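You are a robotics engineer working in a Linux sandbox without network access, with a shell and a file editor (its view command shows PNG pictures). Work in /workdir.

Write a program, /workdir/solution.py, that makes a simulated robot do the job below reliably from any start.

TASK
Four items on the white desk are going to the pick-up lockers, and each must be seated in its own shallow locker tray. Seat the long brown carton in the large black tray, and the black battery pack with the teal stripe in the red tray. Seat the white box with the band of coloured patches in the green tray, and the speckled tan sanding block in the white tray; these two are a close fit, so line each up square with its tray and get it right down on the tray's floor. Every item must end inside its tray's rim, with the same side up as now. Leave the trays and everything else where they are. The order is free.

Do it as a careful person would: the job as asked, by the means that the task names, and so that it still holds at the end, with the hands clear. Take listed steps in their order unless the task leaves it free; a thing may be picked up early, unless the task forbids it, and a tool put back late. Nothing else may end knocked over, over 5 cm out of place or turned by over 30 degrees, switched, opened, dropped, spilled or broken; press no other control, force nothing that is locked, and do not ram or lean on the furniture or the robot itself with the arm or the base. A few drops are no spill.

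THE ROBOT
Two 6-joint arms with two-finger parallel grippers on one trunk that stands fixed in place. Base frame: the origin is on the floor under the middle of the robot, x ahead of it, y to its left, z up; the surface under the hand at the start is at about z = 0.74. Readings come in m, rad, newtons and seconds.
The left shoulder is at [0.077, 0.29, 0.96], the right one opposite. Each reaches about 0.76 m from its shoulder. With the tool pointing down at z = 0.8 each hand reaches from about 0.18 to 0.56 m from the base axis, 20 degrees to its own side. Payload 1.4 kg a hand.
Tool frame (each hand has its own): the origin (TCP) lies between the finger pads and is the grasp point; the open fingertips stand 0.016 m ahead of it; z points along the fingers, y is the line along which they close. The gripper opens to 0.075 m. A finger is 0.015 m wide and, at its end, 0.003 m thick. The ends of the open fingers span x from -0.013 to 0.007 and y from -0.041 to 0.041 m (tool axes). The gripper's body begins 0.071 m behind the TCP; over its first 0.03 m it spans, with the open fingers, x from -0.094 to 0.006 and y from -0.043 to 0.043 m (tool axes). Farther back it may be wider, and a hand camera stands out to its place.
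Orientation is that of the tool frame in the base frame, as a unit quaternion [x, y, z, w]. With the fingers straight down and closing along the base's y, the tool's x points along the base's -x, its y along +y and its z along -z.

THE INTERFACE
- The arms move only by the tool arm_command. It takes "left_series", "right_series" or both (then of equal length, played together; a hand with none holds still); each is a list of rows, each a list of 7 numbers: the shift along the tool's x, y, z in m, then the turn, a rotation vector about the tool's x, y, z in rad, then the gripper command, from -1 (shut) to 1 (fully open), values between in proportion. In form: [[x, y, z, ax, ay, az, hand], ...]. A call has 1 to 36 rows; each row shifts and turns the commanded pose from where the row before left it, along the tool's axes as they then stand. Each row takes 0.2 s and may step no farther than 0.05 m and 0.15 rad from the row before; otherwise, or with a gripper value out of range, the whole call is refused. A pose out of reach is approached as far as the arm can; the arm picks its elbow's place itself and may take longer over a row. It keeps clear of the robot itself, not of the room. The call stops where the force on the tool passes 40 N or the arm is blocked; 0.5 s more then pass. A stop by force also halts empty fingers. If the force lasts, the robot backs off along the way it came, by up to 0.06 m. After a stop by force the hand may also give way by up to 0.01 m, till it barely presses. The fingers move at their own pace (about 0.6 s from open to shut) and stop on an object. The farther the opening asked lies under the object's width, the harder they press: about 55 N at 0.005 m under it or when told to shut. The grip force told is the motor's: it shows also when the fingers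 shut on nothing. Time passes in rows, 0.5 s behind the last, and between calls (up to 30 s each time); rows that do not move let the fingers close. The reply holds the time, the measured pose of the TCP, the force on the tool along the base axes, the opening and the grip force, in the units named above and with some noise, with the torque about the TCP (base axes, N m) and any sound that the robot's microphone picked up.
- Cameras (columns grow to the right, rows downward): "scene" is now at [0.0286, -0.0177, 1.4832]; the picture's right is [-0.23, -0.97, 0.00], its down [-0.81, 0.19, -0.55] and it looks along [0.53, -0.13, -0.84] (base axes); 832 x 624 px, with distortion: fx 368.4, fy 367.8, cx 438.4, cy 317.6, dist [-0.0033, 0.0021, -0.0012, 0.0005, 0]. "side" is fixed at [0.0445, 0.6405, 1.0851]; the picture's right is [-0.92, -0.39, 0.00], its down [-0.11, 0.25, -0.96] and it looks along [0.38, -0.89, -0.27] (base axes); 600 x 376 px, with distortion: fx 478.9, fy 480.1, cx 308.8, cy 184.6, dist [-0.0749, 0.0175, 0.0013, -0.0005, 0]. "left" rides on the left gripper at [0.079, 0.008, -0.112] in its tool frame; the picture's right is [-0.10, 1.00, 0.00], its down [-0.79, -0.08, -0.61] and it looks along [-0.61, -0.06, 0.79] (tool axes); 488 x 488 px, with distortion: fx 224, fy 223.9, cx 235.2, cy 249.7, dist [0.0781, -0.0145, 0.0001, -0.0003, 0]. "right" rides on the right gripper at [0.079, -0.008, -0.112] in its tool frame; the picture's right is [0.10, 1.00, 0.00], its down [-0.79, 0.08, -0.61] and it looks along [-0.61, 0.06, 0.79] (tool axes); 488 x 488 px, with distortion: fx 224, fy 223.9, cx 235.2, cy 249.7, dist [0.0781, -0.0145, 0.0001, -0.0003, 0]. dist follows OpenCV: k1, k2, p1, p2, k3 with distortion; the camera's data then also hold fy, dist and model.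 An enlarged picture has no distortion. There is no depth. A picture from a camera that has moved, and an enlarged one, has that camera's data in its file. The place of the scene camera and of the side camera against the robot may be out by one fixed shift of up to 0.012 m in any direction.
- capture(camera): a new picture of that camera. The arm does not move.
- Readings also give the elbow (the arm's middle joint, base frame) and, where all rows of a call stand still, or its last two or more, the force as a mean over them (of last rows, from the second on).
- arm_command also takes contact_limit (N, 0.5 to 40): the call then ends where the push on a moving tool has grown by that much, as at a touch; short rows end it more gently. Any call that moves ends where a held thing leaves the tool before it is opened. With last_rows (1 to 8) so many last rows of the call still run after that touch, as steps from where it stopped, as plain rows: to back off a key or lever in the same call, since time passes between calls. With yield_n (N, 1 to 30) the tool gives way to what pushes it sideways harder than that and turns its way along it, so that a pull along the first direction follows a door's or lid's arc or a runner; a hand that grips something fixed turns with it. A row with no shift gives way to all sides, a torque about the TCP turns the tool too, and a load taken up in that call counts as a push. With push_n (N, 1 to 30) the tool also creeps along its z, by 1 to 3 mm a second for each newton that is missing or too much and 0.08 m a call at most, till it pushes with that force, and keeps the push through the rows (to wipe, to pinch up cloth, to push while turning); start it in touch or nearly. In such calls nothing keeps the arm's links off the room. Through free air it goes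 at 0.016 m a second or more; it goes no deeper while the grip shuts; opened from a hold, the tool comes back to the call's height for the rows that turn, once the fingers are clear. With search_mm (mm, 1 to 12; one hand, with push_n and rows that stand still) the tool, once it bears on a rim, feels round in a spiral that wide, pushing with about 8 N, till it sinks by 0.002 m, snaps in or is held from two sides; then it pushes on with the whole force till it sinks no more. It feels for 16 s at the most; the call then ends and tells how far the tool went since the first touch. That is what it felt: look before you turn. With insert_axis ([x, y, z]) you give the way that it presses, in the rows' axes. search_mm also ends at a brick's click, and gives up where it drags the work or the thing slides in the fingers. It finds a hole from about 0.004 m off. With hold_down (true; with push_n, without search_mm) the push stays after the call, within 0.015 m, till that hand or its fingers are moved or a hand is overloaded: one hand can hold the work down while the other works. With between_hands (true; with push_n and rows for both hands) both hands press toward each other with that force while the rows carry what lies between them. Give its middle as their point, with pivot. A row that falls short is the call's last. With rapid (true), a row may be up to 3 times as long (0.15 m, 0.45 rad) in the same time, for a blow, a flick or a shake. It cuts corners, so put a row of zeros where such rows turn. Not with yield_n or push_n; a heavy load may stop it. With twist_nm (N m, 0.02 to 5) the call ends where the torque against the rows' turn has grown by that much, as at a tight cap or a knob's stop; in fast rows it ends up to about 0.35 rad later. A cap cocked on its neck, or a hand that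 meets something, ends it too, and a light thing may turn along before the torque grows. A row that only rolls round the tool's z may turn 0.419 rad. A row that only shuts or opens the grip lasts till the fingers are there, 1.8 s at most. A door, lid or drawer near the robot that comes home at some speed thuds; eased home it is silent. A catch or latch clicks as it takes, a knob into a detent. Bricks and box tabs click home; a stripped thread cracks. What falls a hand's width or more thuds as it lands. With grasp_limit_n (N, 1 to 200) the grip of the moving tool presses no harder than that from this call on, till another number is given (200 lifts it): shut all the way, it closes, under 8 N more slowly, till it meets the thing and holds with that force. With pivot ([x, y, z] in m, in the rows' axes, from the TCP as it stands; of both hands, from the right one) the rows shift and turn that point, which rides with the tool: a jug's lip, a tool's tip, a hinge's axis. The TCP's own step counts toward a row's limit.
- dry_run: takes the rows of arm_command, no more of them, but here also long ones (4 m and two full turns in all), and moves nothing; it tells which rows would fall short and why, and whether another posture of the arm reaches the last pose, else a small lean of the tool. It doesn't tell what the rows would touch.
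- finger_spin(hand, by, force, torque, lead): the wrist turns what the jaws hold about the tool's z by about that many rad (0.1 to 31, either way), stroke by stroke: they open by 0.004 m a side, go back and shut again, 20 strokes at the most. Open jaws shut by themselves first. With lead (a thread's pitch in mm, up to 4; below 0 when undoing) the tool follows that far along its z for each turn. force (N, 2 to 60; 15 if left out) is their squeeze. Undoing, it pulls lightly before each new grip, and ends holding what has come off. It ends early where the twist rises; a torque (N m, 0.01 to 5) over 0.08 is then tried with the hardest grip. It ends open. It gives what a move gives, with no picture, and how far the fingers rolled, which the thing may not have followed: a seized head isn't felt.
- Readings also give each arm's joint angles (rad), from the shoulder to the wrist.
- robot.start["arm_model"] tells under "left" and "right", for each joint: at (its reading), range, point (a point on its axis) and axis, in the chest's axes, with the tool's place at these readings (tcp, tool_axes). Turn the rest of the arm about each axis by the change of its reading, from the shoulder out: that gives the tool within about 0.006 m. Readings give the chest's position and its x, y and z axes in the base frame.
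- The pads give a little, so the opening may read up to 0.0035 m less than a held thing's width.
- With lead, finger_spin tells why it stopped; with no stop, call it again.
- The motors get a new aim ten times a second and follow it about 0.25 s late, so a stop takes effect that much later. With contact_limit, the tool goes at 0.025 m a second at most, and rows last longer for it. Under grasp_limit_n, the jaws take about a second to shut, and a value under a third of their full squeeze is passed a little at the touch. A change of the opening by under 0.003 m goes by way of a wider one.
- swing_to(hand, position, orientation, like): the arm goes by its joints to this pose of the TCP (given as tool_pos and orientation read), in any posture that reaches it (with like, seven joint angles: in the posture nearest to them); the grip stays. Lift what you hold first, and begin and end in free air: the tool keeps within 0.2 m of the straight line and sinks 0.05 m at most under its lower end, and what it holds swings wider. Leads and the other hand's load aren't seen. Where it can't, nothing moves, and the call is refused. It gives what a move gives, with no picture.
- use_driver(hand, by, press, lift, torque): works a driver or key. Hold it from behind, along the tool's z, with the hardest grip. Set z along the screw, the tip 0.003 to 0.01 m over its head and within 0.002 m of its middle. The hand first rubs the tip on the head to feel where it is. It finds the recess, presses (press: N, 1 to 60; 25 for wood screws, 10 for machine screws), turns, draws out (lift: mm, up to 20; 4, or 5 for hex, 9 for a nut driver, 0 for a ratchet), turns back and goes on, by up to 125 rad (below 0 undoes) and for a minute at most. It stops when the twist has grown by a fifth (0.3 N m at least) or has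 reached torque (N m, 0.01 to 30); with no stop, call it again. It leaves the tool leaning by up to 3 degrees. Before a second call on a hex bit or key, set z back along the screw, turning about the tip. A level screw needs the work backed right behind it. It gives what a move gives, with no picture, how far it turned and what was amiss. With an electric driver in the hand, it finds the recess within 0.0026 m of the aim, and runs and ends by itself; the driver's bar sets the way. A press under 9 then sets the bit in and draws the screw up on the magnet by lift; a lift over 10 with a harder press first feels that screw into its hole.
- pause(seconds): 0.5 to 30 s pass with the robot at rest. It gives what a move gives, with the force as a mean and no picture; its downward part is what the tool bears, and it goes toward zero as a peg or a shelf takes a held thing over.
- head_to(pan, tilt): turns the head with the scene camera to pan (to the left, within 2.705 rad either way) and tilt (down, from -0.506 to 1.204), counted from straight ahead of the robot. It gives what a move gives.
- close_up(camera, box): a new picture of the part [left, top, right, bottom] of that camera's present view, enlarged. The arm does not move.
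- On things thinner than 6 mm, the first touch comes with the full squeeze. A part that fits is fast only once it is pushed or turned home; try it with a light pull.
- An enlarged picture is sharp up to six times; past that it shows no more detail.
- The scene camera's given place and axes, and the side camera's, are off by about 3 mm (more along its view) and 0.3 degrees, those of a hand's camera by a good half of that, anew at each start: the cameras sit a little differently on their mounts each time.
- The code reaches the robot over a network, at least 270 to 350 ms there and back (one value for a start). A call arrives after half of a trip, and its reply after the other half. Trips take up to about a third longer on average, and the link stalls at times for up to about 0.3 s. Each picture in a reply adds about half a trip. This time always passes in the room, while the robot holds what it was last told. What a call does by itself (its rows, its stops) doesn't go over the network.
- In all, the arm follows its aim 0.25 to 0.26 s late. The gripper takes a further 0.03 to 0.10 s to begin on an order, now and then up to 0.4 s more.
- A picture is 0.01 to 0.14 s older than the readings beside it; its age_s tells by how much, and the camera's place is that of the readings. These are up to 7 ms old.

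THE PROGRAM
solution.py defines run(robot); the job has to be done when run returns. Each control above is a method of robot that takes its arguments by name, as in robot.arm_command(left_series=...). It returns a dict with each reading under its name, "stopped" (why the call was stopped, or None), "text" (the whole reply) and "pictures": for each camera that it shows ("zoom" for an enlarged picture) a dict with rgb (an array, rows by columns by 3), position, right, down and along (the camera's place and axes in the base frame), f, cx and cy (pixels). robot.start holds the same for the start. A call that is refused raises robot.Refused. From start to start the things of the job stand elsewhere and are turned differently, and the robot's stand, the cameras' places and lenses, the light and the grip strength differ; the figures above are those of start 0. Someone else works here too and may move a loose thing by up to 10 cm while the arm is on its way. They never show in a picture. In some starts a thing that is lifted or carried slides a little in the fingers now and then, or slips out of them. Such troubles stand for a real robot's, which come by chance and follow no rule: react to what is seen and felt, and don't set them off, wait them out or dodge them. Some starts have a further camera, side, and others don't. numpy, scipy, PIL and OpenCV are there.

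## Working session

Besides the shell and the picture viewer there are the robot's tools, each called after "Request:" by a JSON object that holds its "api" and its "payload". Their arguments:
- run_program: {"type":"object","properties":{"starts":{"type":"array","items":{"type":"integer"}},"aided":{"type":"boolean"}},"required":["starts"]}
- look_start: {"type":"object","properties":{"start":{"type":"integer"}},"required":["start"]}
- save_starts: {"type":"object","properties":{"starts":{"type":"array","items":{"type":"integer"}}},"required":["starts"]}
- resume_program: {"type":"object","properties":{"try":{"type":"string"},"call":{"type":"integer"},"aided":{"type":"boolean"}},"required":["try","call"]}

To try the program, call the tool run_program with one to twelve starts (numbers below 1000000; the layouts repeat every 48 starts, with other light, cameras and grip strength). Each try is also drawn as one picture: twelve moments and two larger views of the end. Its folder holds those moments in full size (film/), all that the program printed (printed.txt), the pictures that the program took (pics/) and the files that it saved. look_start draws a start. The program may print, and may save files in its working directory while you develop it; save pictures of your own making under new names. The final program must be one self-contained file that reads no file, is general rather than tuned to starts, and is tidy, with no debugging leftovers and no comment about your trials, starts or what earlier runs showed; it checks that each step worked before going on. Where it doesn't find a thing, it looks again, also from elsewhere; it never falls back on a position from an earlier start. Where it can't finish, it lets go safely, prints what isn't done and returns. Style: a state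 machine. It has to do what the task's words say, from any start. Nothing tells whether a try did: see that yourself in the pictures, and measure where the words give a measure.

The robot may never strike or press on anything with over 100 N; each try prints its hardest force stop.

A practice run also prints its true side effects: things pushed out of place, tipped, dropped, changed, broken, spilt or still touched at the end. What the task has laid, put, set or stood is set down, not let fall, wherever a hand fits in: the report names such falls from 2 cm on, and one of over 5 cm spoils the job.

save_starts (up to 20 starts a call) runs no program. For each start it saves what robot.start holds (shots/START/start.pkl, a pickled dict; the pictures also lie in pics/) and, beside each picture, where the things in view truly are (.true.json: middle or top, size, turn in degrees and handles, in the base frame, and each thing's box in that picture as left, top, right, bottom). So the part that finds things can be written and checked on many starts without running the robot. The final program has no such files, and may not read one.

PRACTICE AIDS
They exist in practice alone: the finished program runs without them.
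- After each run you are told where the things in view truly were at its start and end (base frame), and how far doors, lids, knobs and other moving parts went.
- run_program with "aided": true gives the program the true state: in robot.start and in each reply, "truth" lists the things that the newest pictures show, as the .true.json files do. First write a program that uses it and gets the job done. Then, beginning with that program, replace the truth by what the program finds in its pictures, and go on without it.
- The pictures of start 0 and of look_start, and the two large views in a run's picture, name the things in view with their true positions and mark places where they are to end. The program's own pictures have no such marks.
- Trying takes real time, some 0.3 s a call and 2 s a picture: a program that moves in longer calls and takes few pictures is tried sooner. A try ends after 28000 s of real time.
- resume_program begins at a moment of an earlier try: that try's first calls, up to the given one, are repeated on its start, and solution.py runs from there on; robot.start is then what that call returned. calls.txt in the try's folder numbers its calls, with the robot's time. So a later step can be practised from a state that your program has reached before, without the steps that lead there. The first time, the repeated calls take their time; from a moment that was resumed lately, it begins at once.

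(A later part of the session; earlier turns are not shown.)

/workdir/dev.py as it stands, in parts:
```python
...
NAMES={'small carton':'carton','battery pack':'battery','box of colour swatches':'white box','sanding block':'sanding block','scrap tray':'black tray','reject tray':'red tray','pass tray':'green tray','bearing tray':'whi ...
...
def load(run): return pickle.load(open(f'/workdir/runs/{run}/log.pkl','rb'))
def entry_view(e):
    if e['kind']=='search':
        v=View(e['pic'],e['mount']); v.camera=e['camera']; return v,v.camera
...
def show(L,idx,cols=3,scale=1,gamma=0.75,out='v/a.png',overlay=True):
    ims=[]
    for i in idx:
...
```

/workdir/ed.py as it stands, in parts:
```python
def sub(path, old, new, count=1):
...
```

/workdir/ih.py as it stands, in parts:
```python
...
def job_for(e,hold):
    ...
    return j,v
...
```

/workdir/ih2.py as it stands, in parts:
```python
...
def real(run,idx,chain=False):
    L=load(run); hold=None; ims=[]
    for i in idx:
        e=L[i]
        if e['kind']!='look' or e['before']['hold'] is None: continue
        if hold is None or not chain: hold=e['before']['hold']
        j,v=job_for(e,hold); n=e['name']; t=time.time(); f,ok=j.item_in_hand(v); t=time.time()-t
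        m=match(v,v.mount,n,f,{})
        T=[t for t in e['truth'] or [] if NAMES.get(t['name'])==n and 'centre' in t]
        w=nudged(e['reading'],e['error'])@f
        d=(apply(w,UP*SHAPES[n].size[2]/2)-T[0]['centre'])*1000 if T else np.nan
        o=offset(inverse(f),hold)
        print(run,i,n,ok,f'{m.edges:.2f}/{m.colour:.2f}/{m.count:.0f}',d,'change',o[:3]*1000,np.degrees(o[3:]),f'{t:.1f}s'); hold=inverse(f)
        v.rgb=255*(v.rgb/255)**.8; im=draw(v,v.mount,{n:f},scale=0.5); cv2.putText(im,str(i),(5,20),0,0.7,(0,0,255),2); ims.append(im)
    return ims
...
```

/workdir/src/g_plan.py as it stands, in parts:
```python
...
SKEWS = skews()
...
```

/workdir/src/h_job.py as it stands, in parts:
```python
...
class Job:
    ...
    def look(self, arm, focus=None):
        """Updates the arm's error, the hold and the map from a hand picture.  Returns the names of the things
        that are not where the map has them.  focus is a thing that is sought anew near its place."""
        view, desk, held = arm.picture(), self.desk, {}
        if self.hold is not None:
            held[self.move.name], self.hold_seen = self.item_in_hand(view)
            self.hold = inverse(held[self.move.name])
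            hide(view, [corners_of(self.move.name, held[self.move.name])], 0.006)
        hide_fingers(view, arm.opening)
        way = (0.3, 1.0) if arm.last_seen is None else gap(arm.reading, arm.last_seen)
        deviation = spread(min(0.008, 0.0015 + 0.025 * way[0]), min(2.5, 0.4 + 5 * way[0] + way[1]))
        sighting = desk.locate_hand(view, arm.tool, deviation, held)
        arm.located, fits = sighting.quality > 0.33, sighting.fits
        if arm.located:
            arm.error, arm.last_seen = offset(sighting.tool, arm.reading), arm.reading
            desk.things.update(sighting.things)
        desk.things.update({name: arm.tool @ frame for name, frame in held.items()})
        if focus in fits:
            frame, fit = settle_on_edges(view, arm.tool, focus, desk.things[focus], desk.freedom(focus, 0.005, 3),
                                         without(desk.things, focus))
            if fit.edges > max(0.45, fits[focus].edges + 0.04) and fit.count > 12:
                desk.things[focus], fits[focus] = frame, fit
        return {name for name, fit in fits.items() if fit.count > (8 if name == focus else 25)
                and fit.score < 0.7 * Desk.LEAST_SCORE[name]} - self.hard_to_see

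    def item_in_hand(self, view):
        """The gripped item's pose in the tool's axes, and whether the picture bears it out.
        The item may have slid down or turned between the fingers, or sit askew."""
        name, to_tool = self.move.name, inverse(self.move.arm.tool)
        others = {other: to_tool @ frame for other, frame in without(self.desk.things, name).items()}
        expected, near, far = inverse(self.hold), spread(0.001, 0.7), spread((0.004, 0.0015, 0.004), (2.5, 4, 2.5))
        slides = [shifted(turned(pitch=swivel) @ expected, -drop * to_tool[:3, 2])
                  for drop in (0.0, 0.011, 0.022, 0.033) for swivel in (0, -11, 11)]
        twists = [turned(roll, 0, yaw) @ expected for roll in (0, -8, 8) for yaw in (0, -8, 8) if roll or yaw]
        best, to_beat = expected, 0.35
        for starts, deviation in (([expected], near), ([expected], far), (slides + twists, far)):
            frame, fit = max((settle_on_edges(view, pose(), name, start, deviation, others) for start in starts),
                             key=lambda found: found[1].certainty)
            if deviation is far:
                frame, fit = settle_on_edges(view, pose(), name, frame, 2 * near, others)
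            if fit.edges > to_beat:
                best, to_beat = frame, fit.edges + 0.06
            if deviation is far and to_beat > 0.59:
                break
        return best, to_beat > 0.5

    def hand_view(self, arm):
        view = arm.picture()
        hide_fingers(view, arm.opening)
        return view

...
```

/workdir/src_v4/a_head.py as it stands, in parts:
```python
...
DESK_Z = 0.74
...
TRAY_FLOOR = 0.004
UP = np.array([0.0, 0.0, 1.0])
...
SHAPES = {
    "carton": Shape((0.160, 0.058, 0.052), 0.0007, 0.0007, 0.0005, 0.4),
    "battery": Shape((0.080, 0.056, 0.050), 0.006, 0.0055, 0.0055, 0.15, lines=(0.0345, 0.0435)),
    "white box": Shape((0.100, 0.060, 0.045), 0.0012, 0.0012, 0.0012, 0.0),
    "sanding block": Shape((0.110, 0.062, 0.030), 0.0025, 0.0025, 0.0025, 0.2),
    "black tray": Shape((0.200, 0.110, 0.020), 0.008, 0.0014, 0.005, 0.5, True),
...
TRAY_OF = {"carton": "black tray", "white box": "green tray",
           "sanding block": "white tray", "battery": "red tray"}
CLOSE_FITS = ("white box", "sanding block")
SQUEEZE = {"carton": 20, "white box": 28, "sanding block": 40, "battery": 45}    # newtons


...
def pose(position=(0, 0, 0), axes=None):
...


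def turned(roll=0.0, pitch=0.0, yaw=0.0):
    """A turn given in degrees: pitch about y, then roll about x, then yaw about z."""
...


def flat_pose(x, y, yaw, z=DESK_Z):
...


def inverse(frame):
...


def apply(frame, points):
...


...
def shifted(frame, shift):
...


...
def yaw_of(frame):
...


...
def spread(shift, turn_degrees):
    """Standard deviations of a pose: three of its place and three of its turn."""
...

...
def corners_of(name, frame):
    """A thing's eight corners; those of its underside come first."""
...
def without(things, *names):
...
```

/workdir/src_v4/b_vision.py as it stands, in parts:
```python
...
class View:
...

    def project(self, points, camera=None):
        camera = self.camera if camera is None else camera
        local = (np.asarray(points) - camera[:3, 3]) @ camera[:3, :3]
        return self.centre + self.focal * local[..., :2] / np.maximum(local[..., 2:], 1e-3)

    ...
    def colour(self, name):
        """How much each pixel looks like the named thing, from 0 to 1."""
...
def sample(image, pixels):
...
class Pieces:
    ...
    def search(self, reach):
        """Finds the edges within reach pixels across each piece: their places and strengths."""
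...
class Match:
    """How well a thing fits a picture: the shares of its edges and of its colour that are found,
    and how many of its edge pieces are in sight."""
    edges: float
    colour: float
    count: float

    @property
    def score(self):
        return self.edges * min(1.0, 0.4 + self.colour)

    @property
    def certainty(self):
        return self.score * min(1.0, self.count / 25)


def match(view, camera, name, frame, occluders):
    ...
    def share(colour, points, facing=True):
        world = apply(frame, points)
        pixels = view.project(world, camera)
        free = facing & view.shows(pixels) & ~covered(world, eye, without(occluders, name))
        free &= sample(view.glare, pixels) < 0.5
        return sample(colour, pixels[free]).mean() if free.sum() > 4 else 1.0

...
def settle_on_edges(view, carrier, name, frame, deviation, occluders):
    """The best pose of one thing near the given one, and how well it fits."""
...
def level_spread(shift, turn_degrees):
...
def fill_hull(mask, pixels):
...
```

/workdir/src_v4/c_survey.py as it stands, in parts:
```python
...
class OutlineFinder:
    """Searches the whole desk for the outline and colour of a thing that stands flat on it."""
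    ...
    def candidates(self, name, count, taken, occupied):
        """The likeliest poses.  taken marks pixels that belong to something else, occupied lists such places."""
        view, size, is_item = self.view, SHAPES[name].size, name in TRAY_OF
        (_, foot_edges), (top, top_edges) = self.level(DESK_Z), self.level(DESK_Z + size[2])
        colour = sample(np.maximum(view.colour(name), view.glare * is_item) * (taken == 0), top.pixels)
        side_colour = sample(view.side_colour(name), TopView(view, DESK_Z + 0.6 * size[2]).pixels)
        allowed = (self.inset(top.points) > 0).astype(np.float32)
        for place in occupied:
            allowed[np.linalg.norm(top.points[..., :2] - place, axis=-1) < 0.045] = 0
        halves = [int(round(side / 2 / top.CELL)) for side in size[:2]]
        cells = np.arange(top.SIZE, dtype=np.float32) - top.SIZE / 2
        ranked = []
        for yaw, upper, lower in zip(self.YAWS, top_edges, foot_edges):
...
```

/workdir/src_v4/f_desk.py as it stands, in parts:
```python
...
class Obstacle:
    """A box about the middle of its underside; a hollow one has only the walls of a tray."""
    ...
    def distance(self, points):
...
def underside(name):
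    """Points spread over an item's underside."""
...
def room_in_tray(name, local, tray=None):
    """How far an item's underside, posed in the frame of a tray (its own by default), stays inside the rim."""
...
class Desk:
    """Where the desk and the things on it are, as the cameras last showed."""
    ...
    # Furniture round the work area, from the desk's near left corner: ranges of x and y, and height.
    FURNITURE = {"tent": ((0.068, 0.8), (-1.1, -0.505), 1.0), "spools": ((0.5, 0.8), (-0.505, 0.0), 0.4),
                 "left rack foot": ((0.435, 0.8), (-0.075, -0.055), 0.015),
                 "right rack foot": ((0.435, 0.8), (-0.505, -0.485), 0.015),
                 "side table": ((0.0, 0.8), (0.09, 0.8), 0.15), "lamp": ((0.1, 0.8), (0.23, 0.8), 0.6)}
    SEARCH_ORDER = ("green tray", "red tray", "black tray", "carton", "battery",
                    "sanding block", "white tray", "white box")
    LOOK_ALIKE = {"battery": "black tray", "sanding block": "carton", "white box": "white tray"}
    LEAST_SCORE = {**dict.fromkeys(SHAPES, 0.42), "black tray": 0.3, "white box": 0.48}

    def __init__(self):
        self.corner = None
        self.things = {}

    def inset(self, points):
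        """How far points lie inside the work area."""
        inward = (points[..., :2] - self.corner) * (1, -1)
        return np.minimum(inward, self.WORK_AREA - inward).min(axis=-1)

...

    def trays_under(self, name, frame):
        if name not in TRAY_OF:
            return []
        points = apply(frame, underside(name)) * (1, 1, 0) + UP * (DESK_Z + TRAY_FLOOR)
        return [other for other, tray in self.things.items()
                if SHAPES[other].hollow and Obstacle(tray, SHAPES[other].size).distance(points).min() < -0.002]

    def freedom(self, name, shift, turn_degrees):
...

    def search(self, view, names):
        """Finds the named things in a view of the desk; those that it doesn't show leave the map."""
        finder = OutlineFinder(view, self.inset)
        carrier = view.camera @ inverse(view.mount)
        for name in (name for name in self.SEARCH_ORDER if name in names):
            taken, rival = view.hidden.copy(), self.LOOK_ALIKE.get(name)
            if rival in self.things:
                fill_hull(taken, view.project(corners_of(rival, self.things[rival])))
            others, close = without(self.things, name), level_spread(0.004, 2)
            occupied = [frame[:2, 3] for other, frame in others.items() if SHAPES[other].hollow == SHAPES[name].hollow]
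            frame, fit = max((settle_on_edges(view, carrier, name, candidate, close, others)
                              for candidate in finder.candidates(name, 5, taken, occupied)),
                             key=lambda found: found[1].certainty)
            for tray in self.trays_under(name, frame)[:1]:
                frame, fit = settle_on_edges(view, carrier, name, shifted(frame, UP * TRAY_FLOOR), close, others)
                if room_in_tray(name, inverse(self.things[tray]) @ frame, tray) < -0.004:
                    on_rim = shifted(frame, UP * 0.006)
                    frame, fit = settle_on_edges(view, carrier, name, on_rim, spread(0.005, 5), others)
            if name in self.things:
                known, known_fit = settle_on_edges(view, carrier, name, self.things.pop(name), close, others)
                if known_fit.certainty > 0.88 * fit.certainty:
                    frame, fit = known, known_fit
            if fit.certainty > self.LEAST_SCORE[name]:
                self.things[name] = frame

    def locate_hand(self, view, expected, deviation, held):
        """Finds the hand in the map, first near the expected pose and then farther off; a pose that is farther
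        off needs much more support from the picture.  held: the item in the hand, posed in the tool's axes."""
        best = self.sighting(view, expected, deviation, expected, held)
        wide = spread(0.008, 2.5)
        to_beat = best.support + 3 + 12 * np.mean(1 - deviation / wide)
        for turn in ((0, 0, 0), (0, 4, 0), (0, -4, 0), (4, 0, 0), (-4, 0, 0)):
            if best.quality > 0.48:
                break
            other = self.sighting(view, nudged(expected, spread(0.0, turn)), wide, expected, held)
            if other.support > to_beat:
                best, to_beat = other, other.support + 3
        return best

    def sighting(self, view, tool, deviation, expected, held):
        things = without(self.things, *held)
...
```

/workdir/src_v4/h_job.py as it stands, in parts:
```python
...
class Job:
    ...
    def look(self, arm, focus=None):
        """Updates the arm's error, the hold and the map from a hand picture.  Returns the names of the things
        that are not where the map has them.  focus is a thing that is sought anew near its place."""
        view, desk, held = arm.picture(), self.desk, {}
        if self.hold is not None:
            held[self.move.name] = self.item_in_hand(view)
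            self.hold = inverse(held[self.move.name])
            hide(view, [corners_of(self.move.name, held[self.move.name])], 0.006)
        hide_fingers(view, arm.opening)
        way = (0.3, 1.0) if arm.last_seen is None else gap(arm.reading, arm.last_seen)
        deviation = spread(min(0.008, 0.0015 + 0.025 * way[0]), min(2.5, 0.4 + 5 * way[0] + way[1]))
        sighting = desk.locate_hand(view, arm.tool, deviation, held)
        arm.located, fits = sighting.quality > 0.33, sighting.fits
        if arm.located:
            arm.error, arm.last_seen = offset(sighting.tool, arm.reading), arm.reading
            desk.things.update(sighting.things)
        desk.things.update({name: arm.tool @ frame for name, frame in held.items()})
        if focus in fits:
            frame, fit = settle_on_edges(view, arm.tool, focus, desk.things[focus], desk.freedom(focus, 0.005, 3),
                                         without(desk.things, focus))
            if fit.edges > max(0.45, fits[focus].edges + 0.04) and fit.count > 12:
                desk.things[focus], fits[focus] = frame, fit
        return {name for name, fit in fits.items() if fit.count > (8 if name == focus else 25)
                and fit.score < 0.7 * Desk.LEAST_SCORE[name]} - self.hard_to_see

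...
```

View /workdir/v/a.png

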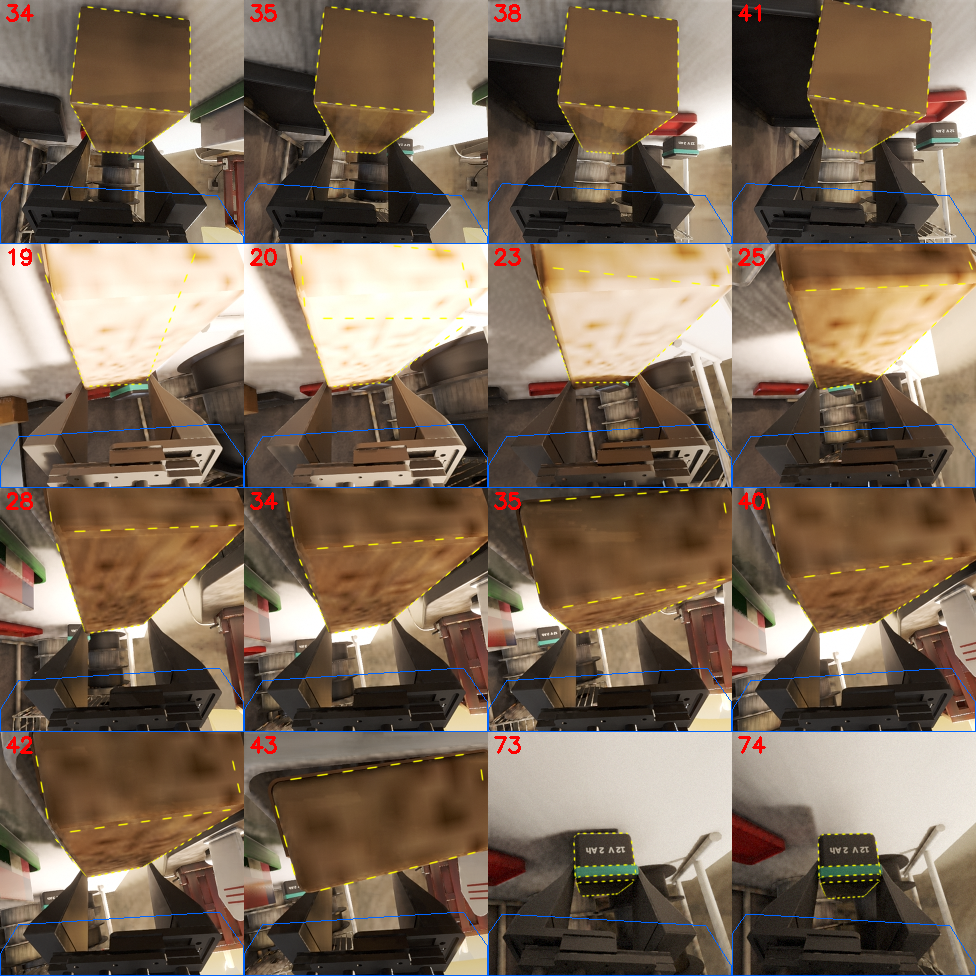

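```bash
cd /workdir && python - <<'E'
s=open('src/h_job.py').read()
a=s.index('    def item_in_hand(self, view):'); b=s.index('    def hand_view(self, arm):')
s=s[:a]+'''    def item_in_hand(self, view):
        """The gripped item's pose in the tool's axes.  It may have slid down or turned between the fingers,
        or sit askew; such poses are tried when the expected one fits poorly, and must fit clearly better."""
        name, to_tool = self.move.name, inverse(self.move.arm.tool)
        others = {other: to_tool @ frame for other, frame in without(self.desk.things, name).items()}
        expected, near, far = inverse(self.hold), spread(0.001, 0.7), spread((0.004, 0.0015, 0.004), (2.5, 4, 2.5))

        def best_of(starts):
            frame, _ = max((settle_on_edges(view, pose(), name, start, far, others) for start in starts),
                           key=lambda found: found[1].certainty)
            return settle_on_edges(view, pose(), name, frame, 2 * near, others)

        best, to_beat = expected, 0.35
        for frame, fit in (settle_on_edges(view, pose(), name, expected, near, others), best_of([expected])):
            if fit.edges > to_beat:
                best, to_beat = frame, fit.edges + 0.06
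        if to_beat < 0.61:
            slides = [shifted(turned(pitch=swivel) @ expected, -drop * to_tool[:3, 2])
                      for drop in (0.0, 0.011, 0.022, 0.033) for swivel in (0, -11, 11)]
            frame, fit = best_of(slides + [twist @ expected for twist in SKEWS[0][1:]])
            if fit.certainty > max(to_beat, 0.48):
                best = frame
        return best

'''+s[b:]
s=s.replace('held[self.move.name], self.hold_seen = self.item_in_hand(view)','held[self.move.name] = self.item_in_hand(view)')
open('src/h_job.py','w').write(s)
E
sed -i 's/f,ok=j.item_in_hand(v)/f=j.item_in_hand(v); ok=1/' ih2.py
cat > ih3.py <<'E'
from ih import *
import collections
np.set_printoptions(precision=1)
rng=np.random.default_rng(1); R=collections.defaultdict(list)
for d in sorted(glob.glob(f'runs/{sys.argv[1]}/log.pkl')):
    L=pickle.load(open(d,'rb'))
    for i,e in enumerate(L):
        if e['kind']!='look' or e['before']['hold'] is None or rng.random()>float(sys.argv[2]): continue
        n=e['name']; j,v=job_for(e,e['hold']); true=inverse(e['hold'])
        if match(v,v.mount,n,true,{}).edges<0.55: continue
        up=inverse(j.move.arm.tool)[:3,2]; mode=rng.choice(['slide','swivel','both','skew'])
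        drop=rng.uniform(.004,.03)*(mode in('slide','both')); sw=rng.uniform(-16,16)*(mode in('swivel','both')); sk=rng.uniform(-12,12,2)*(mode=='skew')
        ex=inverse(turned(sk[0],sw,sk[1]))@shifted(true,up*drop)
        j.hold=inverse(ex); f=j.item_in_hand(v)
        err=np.linalg.norm(corners_of(n,f)-corners_of(n,true),axis=1)[:4].max()*1000; e0=np.linalg.norm(corners_of(n,ex)-corners_of(n,true),axis=1)[:4].max()*1000
        R[n,mode].append(err)
        if err>7: print(d.split('/')[1],i,n,mode,f'{drop*1000:.0f} {sw:.0f} {sk} err {err:.0f} from {e0:.0f} fit {match(v,v.mount,n,f,{}).edges:.2f} true {match(v,v.mount,n,true,{})}')
for k,v in sorted(R.items()): print(k,len(v),np.percentile(v,[50,80,95]),np.mean(np.array(v)>7).round(2))
E
python ih2.py; time python ih3.py '013*' 0.9
```

```text
013_start1 34 carton 1 0.72/1.00/77 [ 5.1 -3.5  0.3] change [ 5.3 -1.7 22.6] [ 0.2  0.5 -0.2] 0.8s
013_start1 35 carton 1 0.70/1.00/76 [ 5.1 -1.8  0.4] change [ 5.2 -1.7 22.6] [ 0.1  0.5 -0.4] 0.9s
013_start1 38 carton 1 0.69/0.98/77 [ 3.   6.4 -4.9] change [ 0.  -0.9 26.6] [-0.4 -0.  -1. ] 0.8s
013_start1 41 carton 1 0.70/0.76/76 [-0.2  4.3 -5. ] change [ 1.  -0.8 27.1] [-3.5  0.2  0.7] 0.8s
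013_start19 19 sanding block 1 0.16/0.11/40 [-10.1   3.6  -1.2] change [-0. -0. -0.] [0. 0. 0.] 0.8s
013_start19 20 sanding block 1 0.57/0.91/40 [-4.5  5.   1.9] change [-0.2 -1.3 -1.4] [ 7.2 -2.4 13. ] 0.7s
013_start19 23 sanding block 1 0.12/0.42/42 [-12.1  -0.   -2.2] change [-0. -0. -0.] [0. 0. 0.] 0.7s
013_start19 25 sanding block 1 0.68/0.71/42 [-6.5  5.9 -2.2] change [ 2.2 -1.3 -1.1] [ 7.   1.6 12. ] 0.7s
013_start19 28 sanding block 1 0.80/0.68/42 [-4.9  6.9 -1.7] change [ 4.1 -1.5  0.7] [0.8 6.1 9.7] 0.7s
013_start19 34 sanding block 1 0.70/0.73/43 [-5.1  6.  -0.6] change [ 4.8 -1.7  0.2] [1.2 4.9 8.3] 0.7s
013_start19 35 sanding block 1 0.62/0.80/37 [-3.8  5.7 -1.2] change [ 1.6 -1.9 -0.1] [ 2.5 -3.4  7.5] 0.7s
013_start19 40 sanding block 1 0.72/0.58/44 [-4.1  5.7  0. ] change [ 7.7 -1.1 -2.4] [-0.4 -4.6  1.6] 0.1s
013_start19 42 sanding block 1 0.66/0.62/46 [-2.4  5.1  0.4] change [ 6.7 -1.4 -2.4] [-0.6 -5.3  0.1] 0.1s
013_start19 43 sanding block 1 0.58/0.39/20 [-3.2  4.3  1.6] change [ 4.1  1.6 -3.4] [ 2.8 -6.2  0.3] 0.1s
013_start19 73 battery 1 0.57/1.00/65 [-4.   6.7  2. ] change [ 0.3 -0.4  0.6] [ 8.2 -0.5  2.4] 0.1s
013_start19 74 battery 1 0.52/0.96/68 [-3.9  5.1  4.2] change [ 1.8 -0.4 -0.6] [1.4 0.3 3.4] 0.8s
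013_start17 4 white box slide 28 0 [0. 0.] err 40 from 28 fit 0.56 true Match(edges=0.6882957180383777, colour=0.9624123573303223, count=61.88235294117647)
013_start7 19 sanding block slide 27 0 [-0. -0.] err 29 from 27 fit 0.59 true Match(edges=0.5956525727180101, colour=0.8914884328842163, count=17.121951219512194)
013_start7 21 sanding block both 28 4 [-0. -0.] err 32 from 32 fit 0.64 true Match(edges=0.7647898502093415, colour=0.91783207654953, count=17.121951219512194)
013_start7 22 sanding block slide 21 -0 [0. 0.] err 9 from 21 fit 0.74 true Match(edges=0.7599971372934577, colour=0.8099983334541321, count=17.121951219512194)
013_start7 55 battery slide 23 0 [0. 0.] err 17 from 23 fit 0.42 true Match(edges=0.6383476673576186, colour=0.306107759475708, count=61.05109489051095)
013_start9 51 battery both 27 -5 [0. 0.] err 7 from 28 fit 0.72 true Match(edges=0.6602107492021475, colour=0.9921817183494568, count=47.0)
013_start9 59 battery skew 0 -0 [-10.6 -11.3] err 10 from 18 fit 0.59 true Match(edges=0.6105614307243121, colour=0.991499662399292, count=47.0)
('battery', np.str_('both')) 17 [1.6 3.4 6.2] 0.06
('battery', np.str_('skew')) 18 [2.9 6.2 7.2] 0.06
('battery', np.str_('slide')) 13 [ 1.2  3.4 10.1] 0.08
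('battery', np.str_('swivel')) 23 [1.6 2.7 5.2] 0.0
('carton', np.str_('both')) 20 [0.1 0.1 1.7] 0.0
('carton', np.str_('skew')) 16 [0.1 0.6 2. ] 0.0
('carton', np.str_('slide')) 11 [0.  0.  0.1] 0.0
('carton', np.str_('swivel')) 9 [0.  0.  0.1] 0.0
('sanding block', np.str_('both')) 26 [0.3 2.4 6. ] 0.04
('sanding block', np.str_('skew')) 11 [0.2 0.3 0.7] 0.0
('sanding block', np.str_('slide')) 21 [0.1 0.5 9. ] 0.1
('sanding block', np.str_('swivel')) 13 [0.1 1.3 4.8] 0.0
('white box', np.str_('both')) 11 [0.1 0.2 0.4] 0.0
('white box', np.str_('skew')) 19 [0.1 0.7 1.5] 0.0
('white box', np.str_('slide')) 14 [ 0.1  0.1 15.3] 0.07
('white box', np.str_('swivel')) 17 [0.1 0.2 0.8] 0.0
real	1m15.773s
user	2m26.839s
sys	0m0.357s
```

```bash
cd /workdir && python - <<'E'
import glob,re,numpy as np,collections
H=[]
for f in sorted(glob.glob('runs/013_start*/out.txt')):
    st=None; L=open(f).read().split('\n')
    for i,l in enumerate(L):
        m=re.match(r'\[\d+ t=\d+\] (\w+) ?(.*)',l)
        if m: st=m.group(1); nm=m.group(2)
        m=re.search(r'mv \d+ \[(.*?)\] miss \[(.*?)\]mm',l)
        if m and st=='route' and ('look#' in L[i+1] or 'align' in L[i+1]):
            v=np.array([float(x) for x in m.group(2).split()]); H.append((np.hypot(*v[:2]),v[2]))
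            if np.linalg.norm(v)>8: print(f.split('/')[1],nm,l.strip()[:170])
H=np.array(H); print(len(H),np.percentile(H[:,0],[50,90,99]),np.percentile(H[:,1],[1,10,50,90,99]))
E
python - <<'E'
import sys; sys.path.insert(0,'/workdir')
import os; os.chdir('/workdir')
from dev import *
L=load('013_start1')
idx=[i for i,e in enumerate(L) if e['kind']=='search' and i>42][:6]; print(idx)
show(L,idx[1:5],2,0.9)
E
```

```text
013_start1 carton mv 1 [ 15.3 -14.6   1.9] miss [-0.8 12.9 -1.4]mm [2.1 0.3 1.1]d sag [-0.1 -0.2 -0.9 -0.7 -0.5 -0.1] F [-3.9, 1.6, 0.2]
013_start1 carton mv 1 [ 14.4 -25.5   1.3] miss [-0.2 18.8  1.5]mm [3.4 0.2 2. ]d sag [-0.9 -0.2 -0.9 -0.3 -2.  -1.3] F [-4.9, 6.0, -0.5]
013_start1 carton mv 1 [ 13.8 -30.7  -1.7] miss [-0.8 28.   2.7]mm [ 4.4 -0.   3. ]d sag [-1.9 -0.2 -0.9 -0.2 -5.1 -3. ] F [-6.4, 9.9, 0.6]
013_start1 carton mv 1 [ 13.7 -41.   -2.9] miss [  7.1 -41.5   5.1]mm [-5.3 -0.3 -2.7]d sag [-3.6 -0.1 -0.9  0.3 -5.7 -5. ] F [-3.5, 0.0, 0.3]
013_start1 battery mv 3 [-11.2 -16.8   3.2] miss [ 3.8 -1.4 11.5]mm [-0.7 -1.1  0. ]d sag [-0.  -2.1 -1.2 -3.1 -0.4  0.1] F [-5.8, 2.5, -2.2]
013_start14 battery mv 2 [-14.1 -21.3   1. ] miss [ -1.3   4.5 -13.6]mm [0.6 1.4 0.3]d sag [ 0.  -1.  -1.4 -2.4 -0.2  0.1] F [9.8, -5.0, -5.3]
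013_start14 battery mv 1 [ -4.8 -16.   14.2] miss [ 2.6 -3.3  8.7]mm [-0.  -0.9 -0.2]d sag [-0.3 -2.4 -0.9 -3.2 -0.2  0.1] F [7.4, -3.6, -4.5]
013_start15 battery mv 2 [  2.9 -30.3   2.7] miss [3.1 0.9 9.9]mm [ 0.8 -0.9  0. ]d sag [ 0.1 -1.9 -1.6 -0.9 -0.9  0.4] F [-5.6, -3.4, -3.5]
204 [ 1.51821461  3.15513565 18.62477536] [-2.688 -0.2    1.8    3.9    8.667]
[43, 44, 45, 47, 48, 49]
```

View /workdir/v/a.png

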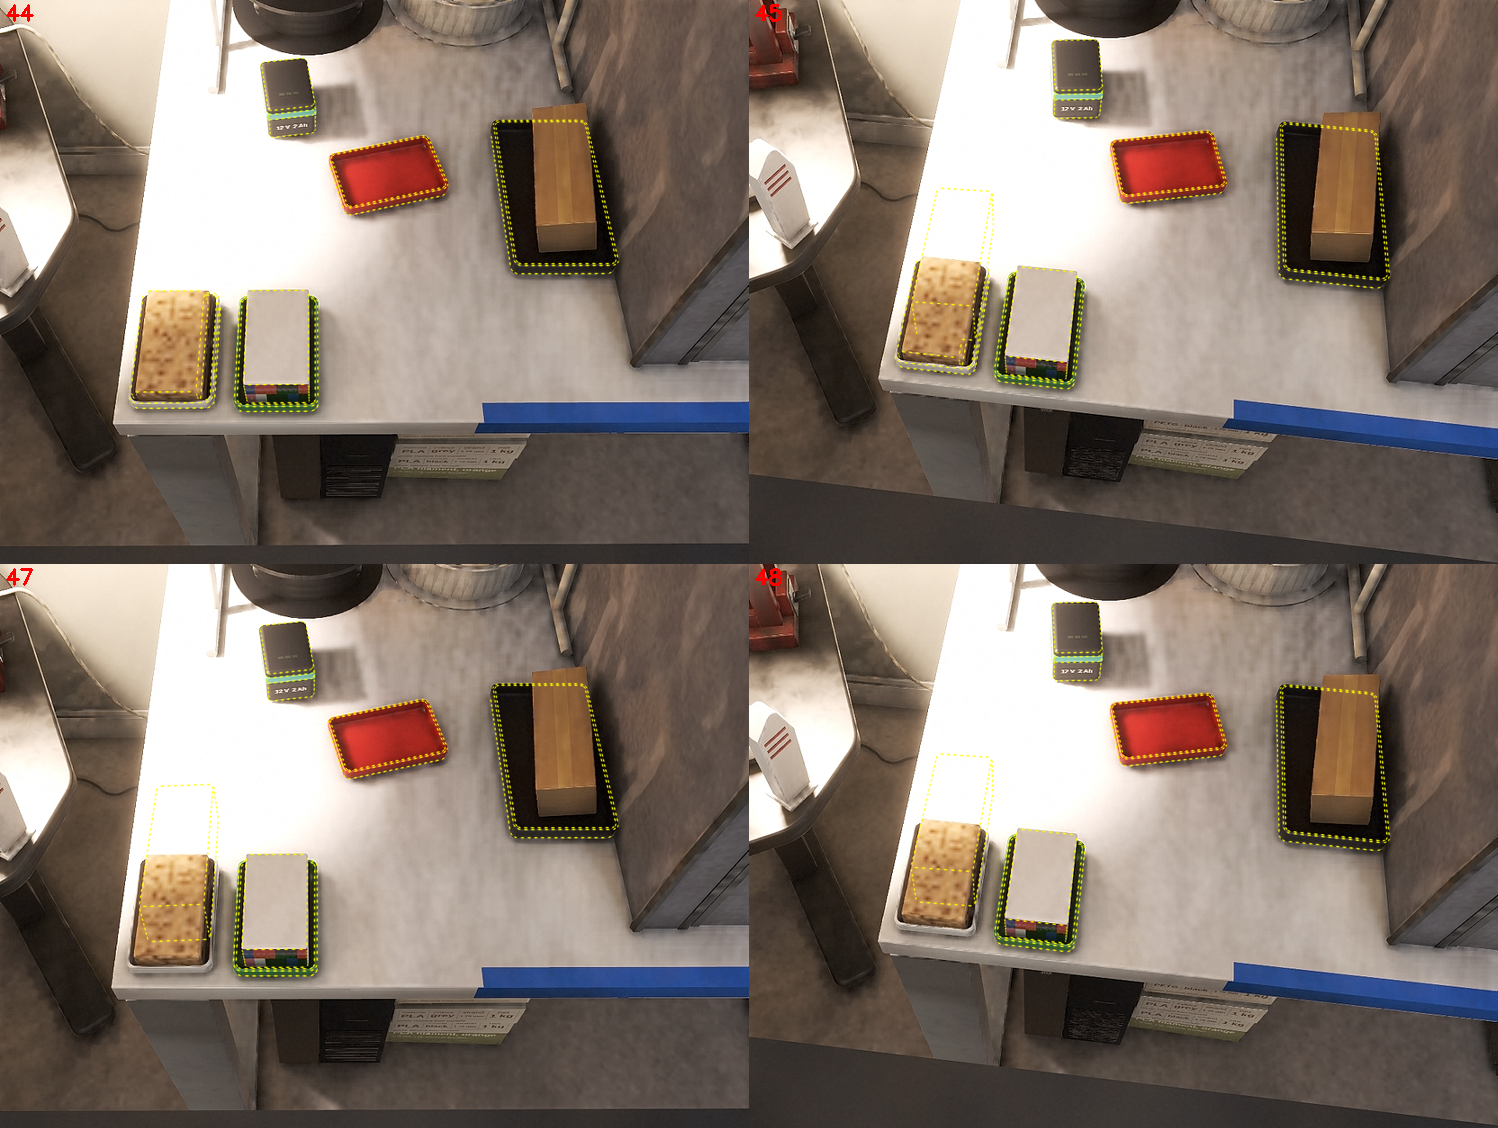

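```bash
cd /workdir && cat sv.py && python - <<'E'
from ed import sub
s=open('src/f_desk.py').read()
a=s.index('    def search(self, view, names):'); b=s.index('    def locate_hand(self')
s=s[:a]+'''    def search(self, view, names):
        """Finds the named things in a view of the desk; those that it doesn't show leave the map.
        A thing's known pose is preferred, and of two things that would share a place the surer one stays."""
        finder = OutlineFinder(view, self.inset)
        for name in (name for name in self.SEARCH_ORDER if name in names):
            taken, rival = view.hidden.copy(), self.LOOK_ALIKE.get(name)
            if rival in self.things:
                fill_hull(taken, view.project(corners_of(rival, self.things[rival])))
            known = self.things.pop(name, None)
            alike = {other: match(view, view.camera, other, frame, self.things).certainty
                     for other, frame in self.things.items() if SHAPES[other].hollow == SHAPES[name].hollow}
            occupied = [self.things[other][:2, 3] for other in alike if alike[other] > self.LEAST_SCORE[other]]
            found = [(*self.fit_resting(view, name, frame), 1.0) for frame in finder.candidates(name, 5, taken, occupied)]
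            if known is not None:
                found.append((*self.fit_level(view, name, known), 1.14))
            for frame, fit, _ in sorted(found, key=lambda entry: -entry[1].certainty * entry[2]):
                in_the_way = [other for other in alike if self.overlaps(name, frame, other)]
                if fit.certainty > max([self.LEAST_SCORE[name]] + [alike[other] for other in in_the_way]):
                    self.things = {**without(self.things, *in_the_way), name: frame}
                    break

    def fit_level(self, view, name, frame):
        return settle_on_edges(view, view.carrier, name, frame, level_spread(0.004, 2), self.things)

    def fit_resting(self, view, name, frame):
        """The best pose near one on the desk.  Over a tray, an item stands on its floor or lies on its rim."""
        trays = self.trays_under(name, frame)
        if not trays:
            return self.fit_level(view, name, frame)
        sight = (view.camera - frame)[:3, 3] - UP * SHAPES[name].size[2]
        rise, rim = sight / sight[2], SHAPES[trays[0]].size[2]
        on_floor, floor_fit = self.fit_level(view, name, shifted(frame, rise * TRAY_FLOOR))
        top = pose(UP * SHAPES[name].size[2])
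        starts = [shifted(frame @ top @ turned(*tilt) @ inverse(top), rise * 0.6 * rim)
                  for tilt in ((13, 0), (-13, 0), (0, 7), (0, -7))] + [shifted(frame, rise * rim)]
        on_rim, rim_fit = max((settle_on_edges(view, view.carrier, name, start, spread((0.005, 0.005, 0.002), 3), self.things)
                               for start in starts), key=lambda found: found[1].certainty)
        inside = room_in_tray(name, inverse(self.things[trays[0]]) @ on_floor, trays[0]) > -0.004
        return (on_floor, floor_fit) if inside and floor_fit.certainty > rim_fit.certainty - 0.1 else (on_rim, rim_fit)

'''+s[b:]
s=s.replace('''        if name not in TRAY_OF:
            return []
        points = apply(frame, underside(name)) * (1, 1, 0) + UP * (DESK_Z + TRAY_FLOOR)
        return [other for other, tray in self.things.items()
                if SHAPES[other].hollow and Obstacle(tray, SHAPES[other].size).distance(points).min() < -0.002]
''','''        return [other for other in self.things
                if name in TRAY_OF and SHAPES[other].hollow and self.overlaps(name, frame, other, 0.002)]
''')
s=s.replace('''    def trays_under(self, name, frame):
''','''    def overlaps(self, name, frame, other, depth=0.012):
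        """Whether a thing at this pose would reach that far into another's footprint."""
        footprint = Obstacle(flat_pose(*self.things[other][:2, 3], yaw_of(self.things[other]), 0.0),
                             (*SHAPES[other].size[:2], 2.0))
        return footprint.distance(apply(frame, underside(name))).min() < -depth

    def trays_under(self, name, frame):
''')
open('src/f_desk.py','w').write(s)
sub('src/b_vision.py','''    def project(self, points, camera=None):''','''    @property
    def carrier(self):
        return self.camera @ inverse(self.mount)

    def project(self, points, camera=None):''')
sub('src/a_head.py','''CLOSE_FITS = ("white box", "sanding block")
''','''CLOSE_FITS = ("white box", "sanding block")
PALE = ("white box", "sanding block", "white tray")    # the lamp's glare can bleach these
''')
sub('src/b_vision.py','''        free &= sample(view.glare, pixels) < 0.5
''','''        free &= (sample(view.glare, pixels) < 0.5) | (name not in PALE)
''')
sub('src/c_survey.py','np.maximum(view.colour(name), view.glare * is_item)','np.maximum(view.colour(name), view.glare * (is_item and name in PALE))')
E
```

```text
# first-survey test on all logged head pictures: python sv.py [run-glob] [max views]
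from dev import *
import sys
from multiprocessing import Pool
np.set_printoptions(precision=1)
def one(r):
    L=load(r); out=[]
    for i,e in enumerate(L[:int(sys.argv[2]) if len(sys.argv)>2 else 1]):
        if e['kind']!='search': break
        T=truth_poses(e.get('truth'))
        for t in e.get('truth') or []:
            if 'top' in t and t['name'] in NAMES and NAMES[t['name']] not in T: T[NAMES[t['name']]]=flat_pose(*t['top'][:2],np.radians(t['yaw']))
        if len(T)<8 and os.path.exists(f"shots/{int(r.split('start')[1])%48}"): T={**shot_truth(int(r.split('start')[1])%48),**T} if int(r.split('start')[1])<48 else T
        v=View(e['pic']); D=Desk(); D.corner=find_desk_corner(v)
        if D.corner is None: out.append(f'{r}/{i} NO CORNER'); continue
        D.search(v,list(SHAPES)); s=f'{r}/{i}'.ljust(14)
        for n in SHAPES:
            if n not in D.things: s+=f' {n[:2]}{n[-2:]}:NONE'; continue
            m=match(v,v.camera,n,D.things[n],D.things); er=perr(D.things[n],T[n]) if n in T else np.zeros(4)
            s+=f' {n[:2]}{n[-2:]}:{m.score:.2f}'+(f'(c{m.colour:.1f})' if m.colour<.6 else '')+(f'BAD{er}' if np.abs(er[:2]).max()>22 or abs(er[3])>4 else '')
        out.append(s)
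    return out
if __name__=='__main__':
    runs=[]; seen=set()
    for d in sorted(glob.glob(f'runs/{sys.argv[1]}_start*/log.pkl'),reverse=True):
        r=d.split('/')[1]
        if r[4:] not in seen: seen.add(r[4:]); runs.append(r)
    with Pool(2) as p:
        for o in p.imap(one,runs): print('\n'.join(o),flush=True)
```

```bash
cd /workdir && cat > rs2.py <<'E'
# replay logged searches in sequence with the current source: python rs2.py run-glob [every]
from dev import *
import sys
from multiprocessing import Pool
cv2.setNumThreads(1)
np.set_printoptions(precision=0)
def one(job):
    r,i=job; e=load(r)[i]
    v,_=entry_view(e); D=Desk(); D.corner=e['corner']; D.things=dict(e['before']); t=time.process_time(); D.search(v,e['names']); t=time.process_time()-t
    T={NAMES[t['name']]:t for t in e['truth'] or [] if t['name'] in NAMES and 'centre' in t}
    ers={n:(apply(f,UP*SHAPES[n].size[2]/2)-T[n]['centre'])*1000 for n,f in D.things.items() if n in T}
    med=np.median(list(ers.values()),axis=0)*(1,1,0) if ers else 0
    s=''
    for n in e['names']:
        if n not in D.things: s+=f' {n}:NONE'+('' if n in T else '(not in view)'); continue
        tilt=np.degrees(np.arccos(min(1,D.things[n][2,2]))); m=match(v,v.camera,n,D.things[n],D.things)
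        if n in ers and (np.abs(ers[n]-med).max()>6 or tilt>3): s+=f' {n}:{m.score:.2f} {ers[n]-med} tilt {tilt:.0f}'
        elif n not in T and SHAPES[n].hollow==False: s+=f' {n}:{m.score:.2f}(no truth)'
    return f'{r}/{i} {t:.0f}s'+s if s else None
if __name__=='__main__':
    jobs=[]
    for d in sorted(glob.glob(f'runs/{sys.argv[1]}/log.pkl')):
        r=d.split('/')[1]; L=load(r)
        jobs+=[(r,i) for i,e in enumerate(L) if e['kind']=='search' and np.allclose(e['mount'],np.eye(4))][::int(sys.argv[2]) if len(sys.argv)>2 else 1]
    with Pool(2) as p:
        for o in p.imap(one,jobs):
            if o: print(o,flush=True)
    print(len(jobs),'searches')
E
export OMP_NUM_THREADS=1 OPENBLAS_NUM_THREADS=1; time python rs2.py '013*'
```

```text
013_start1/15 5s white box:0.89 [-9. -2. 16.] tilt 2
013_start1/30 6s white box:0.88 [-8. -1. 16.] tilt 2
013_start1/44 6s carton:0.77 [-0. -0.  5.] tilt 16 white box:0.88 [-8. -2. 16.] tilt 2
013_start1/45 2s carton:0.77 [ 2. -2.  3.] tilt 16
013_start1/47 6s carton:0.77 [-0. -0.  5.] tilt 16 white box:0.89 [-7. -2. 15.] tilt 1
013_start1/48 2s sanding block:0.65 [ 207. -413.    2.] tilt 16 white tray:NONE
013_start1/49 2s sanding block:0.64 [ 206. -411.    3.] tilt 15 white tray:NONE
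013_start1/57 5s carton:0.77 [ 0. -1.  2.] tilt 16 white box:0.88 [-10.  -1.  15.] tilt 2 sanding block:0.60 [ 0.  6. -4.] tilt 0 white tray:NONE
013_start1/58 2s sanding block:0.65 [ 208. -413.    2.] tilt 16 white tray:NONE
013_start1/59 2s sanding block:0.65 [ 205. -411.    2.] tilt 15 white tray:NONE
013_start1/68 5s carton:0.78 [ 0. -1.  3.] tilt 16 white box:0.87 [-9. -1. 15.] tilt 2 sanding block:0.60 [ 1.  6. -4.] tilt 0 white tray:NONE
013_start1/69 2s sanding block:0.64 [ 208. -413.    2.] tilt 17 white tray:NONE
013_start1/70 2s sanding block:0.65 [ 205. -411.    2.] tilt 16 white tray:NONE
013_start1/76 5s carton:0.76 [ 0. -1.  3.] tilt 16 white box:0.88 [-9. -1. 15.] tilt 1 sanding block:0.58 [ 0.  6. -4.] tilt 0 white tray:NONE
013_start1/77 2s sanding block:0.65 [ 208. -413.    1.] tilt 16 white tray:NONE
013_start1/78 2s sanding block:0.65 [ 205. -411.    2.] tilt 16 white tray:NONE
013_start1/92 5s carton:0.76 [ 0. -0.  4.] tilt 16 white box:0.88 [-8. -1. 15.] tilt 1 sanding block:0.60 [ 1.  7. -4.] tilt 0 white tray:NONE
013_start1/93 2s sanding block:0.64 [ 208. -413.    1.] tilt 16 white tray:NONE
013_start1/94 2s sanding block:0.63 [ 206. -410.    2.] tilt 15 white tray:NONE
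013_start1/96 5s carton:0.76 [ 0. -1.  3.] tilt 16 white box:0.89 [-9. -1. 15.] tilt 2 sanding block:0.60 [ 1.  7. -4.] tilt 0 white tray:NONE
013_start1/97 1s white tray:NONE
013_start1/98 1s white tray:NONE
013_start1/102 5s carton:0.78 [ 0. -1.  3.] tilt 16 white box:0.87 [-9. -1. 15.] tilt 2 sanding block:0.60 [ 1.  7. -4.] tilt 0 white tray:NONE
013_start1/103 1s white tray:NONE
013_start1/104 1s white tray:NONE
013_start1/108 5s carton:0.76 [ 0. -1.  3.] tilt 16 white box:0.87 [-10.  -1.  15.] tilt 2 sanding block:0.63 [ 1.  7. -4.] tilt 0 white tray:NONE
013_start1/109 1s white tray:NONE
013_start1/110 1s white tray:NONE
013_start1/114 6s carton:0.76 [ 0. -1.  3.] tilt 16 white box:0.88 [-9. -1. 15.] tilt 1 sanding block:0.61 [ 1.  6. -4.] tilt 0 white tray:NONE
013_start1/115 1s white tray:NONE
013_start1/116 1s white tray:NONE
013_start1/120 7s carton:0.77 [ 0. -1.  2.] tilt 16 white box:0.88 [-9. -1. 15.] tilt 1 sanding block:0.61 [ 0.  7. -4.] tilt 0 white tray:NONE
013_start1/121 1s white tray:NONE
013_start1/122 1s white tray:NONE
013_start15/32 6s sanding block:0.77 [-1.  0.  4.] tilt 6
013_start15/65 7s sanding block:0.79 [-4. -0.  5.] tilt 10
013_start18/49 7s white box:0.80 [-4.  1. 10.] tilt 7
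013_start18/65 6s white box:0.80 [-5.  0. 10.] tilt 7
013_start19/45 6s sanding block:0.62 [-1.  3. -2.] tilt 7
013_start7/35 6s sanding block:0.82 [-5.  2.  3.] tilt 12
013_start7/63 7s sanding block:0.75 [-3.  1.  5.] tilt 4
76 searches
real	2m56.192s
user	5m40.807s
sys	0m1.814s
```

```bash
cd /workdir && python - <<'E'
s=open('src/f_desk.py').read()
a=s.index('    def search(self, view, names):'); b=s.index('    def locate_hand(self')
s=s[:a]+'''    def search(self, view, names):
        """Finds the named things in a view of the desk; those that it doesn't show leave the map.
        A thing's known pose is preferred, and of two things that would share a place the surer one stays."""
        finder = OutlineFinder(view, self.inset)
        for name in (name for name in self.SEARCH_ORDER if name in names):
            known = self.things.pop(name, None)
            alike = {other: match(view, view.camera, other, frame, self.things).certainty
                     for other, frame in self.things.items() if SHAPES[other].hollow == SHAPES[name].hollow}
            found = [] if known is None else [(*self.fit_level(view, name, known), 1.14)]
            if known is None or found[0][1].certainty < self.GOOD_SCORE:
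                taken, rival = view.hidden.copy(), self.LOOK_ALIKE.get(name)
                if rival in self.things:
                    fill_hull(taken, view.project(corners_of(rival, self.things[rival])))
                occupied = [self.things[other][:2, 3] for other in alike if alike[other] > self.LEAST_SCORE[other]]
                found += [(*self.fit_resting(view, name, frame), 1.0)
                          for frame in finder.candidates(name, 5, taken, occupied)]
            for frame, fit, _ in sorted(found, key=lambda entry: -entry[1].certainty * entry[2]):
                in_the_way = [other for other in alike if self.overlaps(name, frame, other)]
                if fit.certainty > max([self.LEAST_SCORE[name]] + [alike[other] for other in in_the_way]):
                    self.things = {**without(self.things, *in_the_way), name: frame}
                    break

    def fit_level(self, view, name, frame):
        return settle_on_edges(view, view.carrier, name, frame, level_spread(0.004, 2), self.things)

    def fit_resting(self, view, name, frame):
        """The best pose near one on the desk.  Over a tray, an item stands on its floor or lies on its rim."""
        trays = self.trays_under(name, frame)
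        if not trays:
            return self.fit_level(view, name, frame)
        top, rim = pose(UP * SHAPES[name].size[2]), SHAPES[trays[0]].size[2]
        sight = (view.camera - frame @ top)[:3, 3]
        rise, to_tray = sight / sight[2], inverse(self.things[trays[0]])
        on_floor, fit = self.fit_level(view, name, shifted(frame, rise * TRAY_FLOOR))
        if fit.certainty > self.GOOD_SCORE and room_in_tray(name, to_tray @ on_floor, trays[0]) > -0.004:
            return on_floor, fit
        starts = [shifted(frame @ top @ turned(*tilt) @ inverse(top), rise * 0.6 * rim)
                  for tilt in ((13, 0), (-13, 0), (0, 7), (0, -7))] + [shifted(frame, rise * rim)]
        on_rim = [settle_on_edges(view, view.carrier, name, start, spread((0.005, 0.005, 0.002), 3), self.things)
                  for start in starts]
        on_rim = [found for found in on_rim if room_in_tray(name, to_tray @ found[0], trays[0]) < -0.001]
        return max([(on_floor, fit)] + on_rim, key=lambda found: found[1].certainty)

'''+s[b:]
s=s.replace('''"white box": 0.48}
''','''"white box": 0.48}
    GOOD_SCORE = 0.55
''')
open('src/f_desk.py','w').write(s)
E
export OMP_NUM_THREADS=1 OPENBLAS_NUM_THREADS=1; time python rs2.py '01[23]*' | grep -v '013_start1/\(5\|6\|7\|9\|1..\)'
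```

```text
012_start1/1 1s sanding block:NONE
012_start1/2 1s sanding block:0.37 [-12.  -2.  -0.] tilt 0
012_start1/8 2s white box:0.52 [-37.  97.   1.] tilt 0 sanding block:NONE
012_start1/9 1s sanding block:NONE
012_start1/10 1s sanding block:0.34 [-12.  -2.   0.] tilt 0
012_start1/17 1s sanding block:0.32 [-11.  -3.  -0.] tilt 0
012_start1/18 1s sanding block:NONE
012_start1/28 1s sanding block:NONE
012_start1/29 1s sanding block:NONE
012_start1/31 2s white box:NONE sanding block:NONE
012_start1/32 1s sanding block:NONE
012_start1/33 1s sanding block:NONE
012_start1/38 3s white box:0.52 [-21.  17.   0.] tilt 0 sanding block:0.30 [-12.  -2.   0.] tilt 0
012_start1/39 1s sanding block:NONE
012_start1/40 1s sanding block:NONE
012_start1/51 2s white box:NONE sanding block:0.36 [-12.  -2.  -0.] tilt 0
012_start1/53 3s white box:0.53 [-20.  17.   0.] tilt 0 sanding block:0.24 [-8. -2. -0.] tilt 0
012_start1/54 1s sanding block:NONE
012_start1/55 1s sanding block:0.34 [-13.  -1.   0.] tilt 0
012_start1/59 3s white box:0.54 [-21.  16.   0.] tilt 0 sanding block:NONE
012_start1/60 1s sanding block:NONE
012_start1/61 1s sanding block:NONE
012_start1/65 3s sanding block:NONE
012_start1/66 1s sanding block:NONE
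012_start1/67 1s sanding block:NONE
012_start1/71 3s sanding block:NONE
012_start1/72 1s sanding block:NONE
012_start1/73 1s sanding block:0.38 [-12.  -1.   0.] tilt 0
012_start1/77 2s sanding block:NONE
012_start1/78 1s sanding block:NONE
012_start1/79 1s sanding block:NONE
012_start1/81 2s sanding block:NONE
012_start1/82 1s sanding block:NONE
012_start1/83 1s sanding block:NONE
012_start1/92 3s sanding block:0.71 [-1. -0. -0.] tilt 7
012_start1/93 1s sanding block:0.81 [-3. -1.  7.] tilt 4
013_start1/44 3s carton:0.53 [32. -5.  3.] tilt 17
013_start1/45 2s carton:0.58 [-16.   1.   3.] tilt 14
013_start1/47 3s carton:0.53 [32. -5.  3.] tilt 17
013_start1/48 2s sanding block:0.65 [ 207. -413.    2.] tilt 16 white tray:NONE
013_start1/49 2s sanding block:NONE white tray:NONE
013_start19/45 2s sanding block:0.62 [-1.  3. -2.] tilt 7
164 searches
real	2m51.375s
user	5m30.438s
sys	0m2.750s
```

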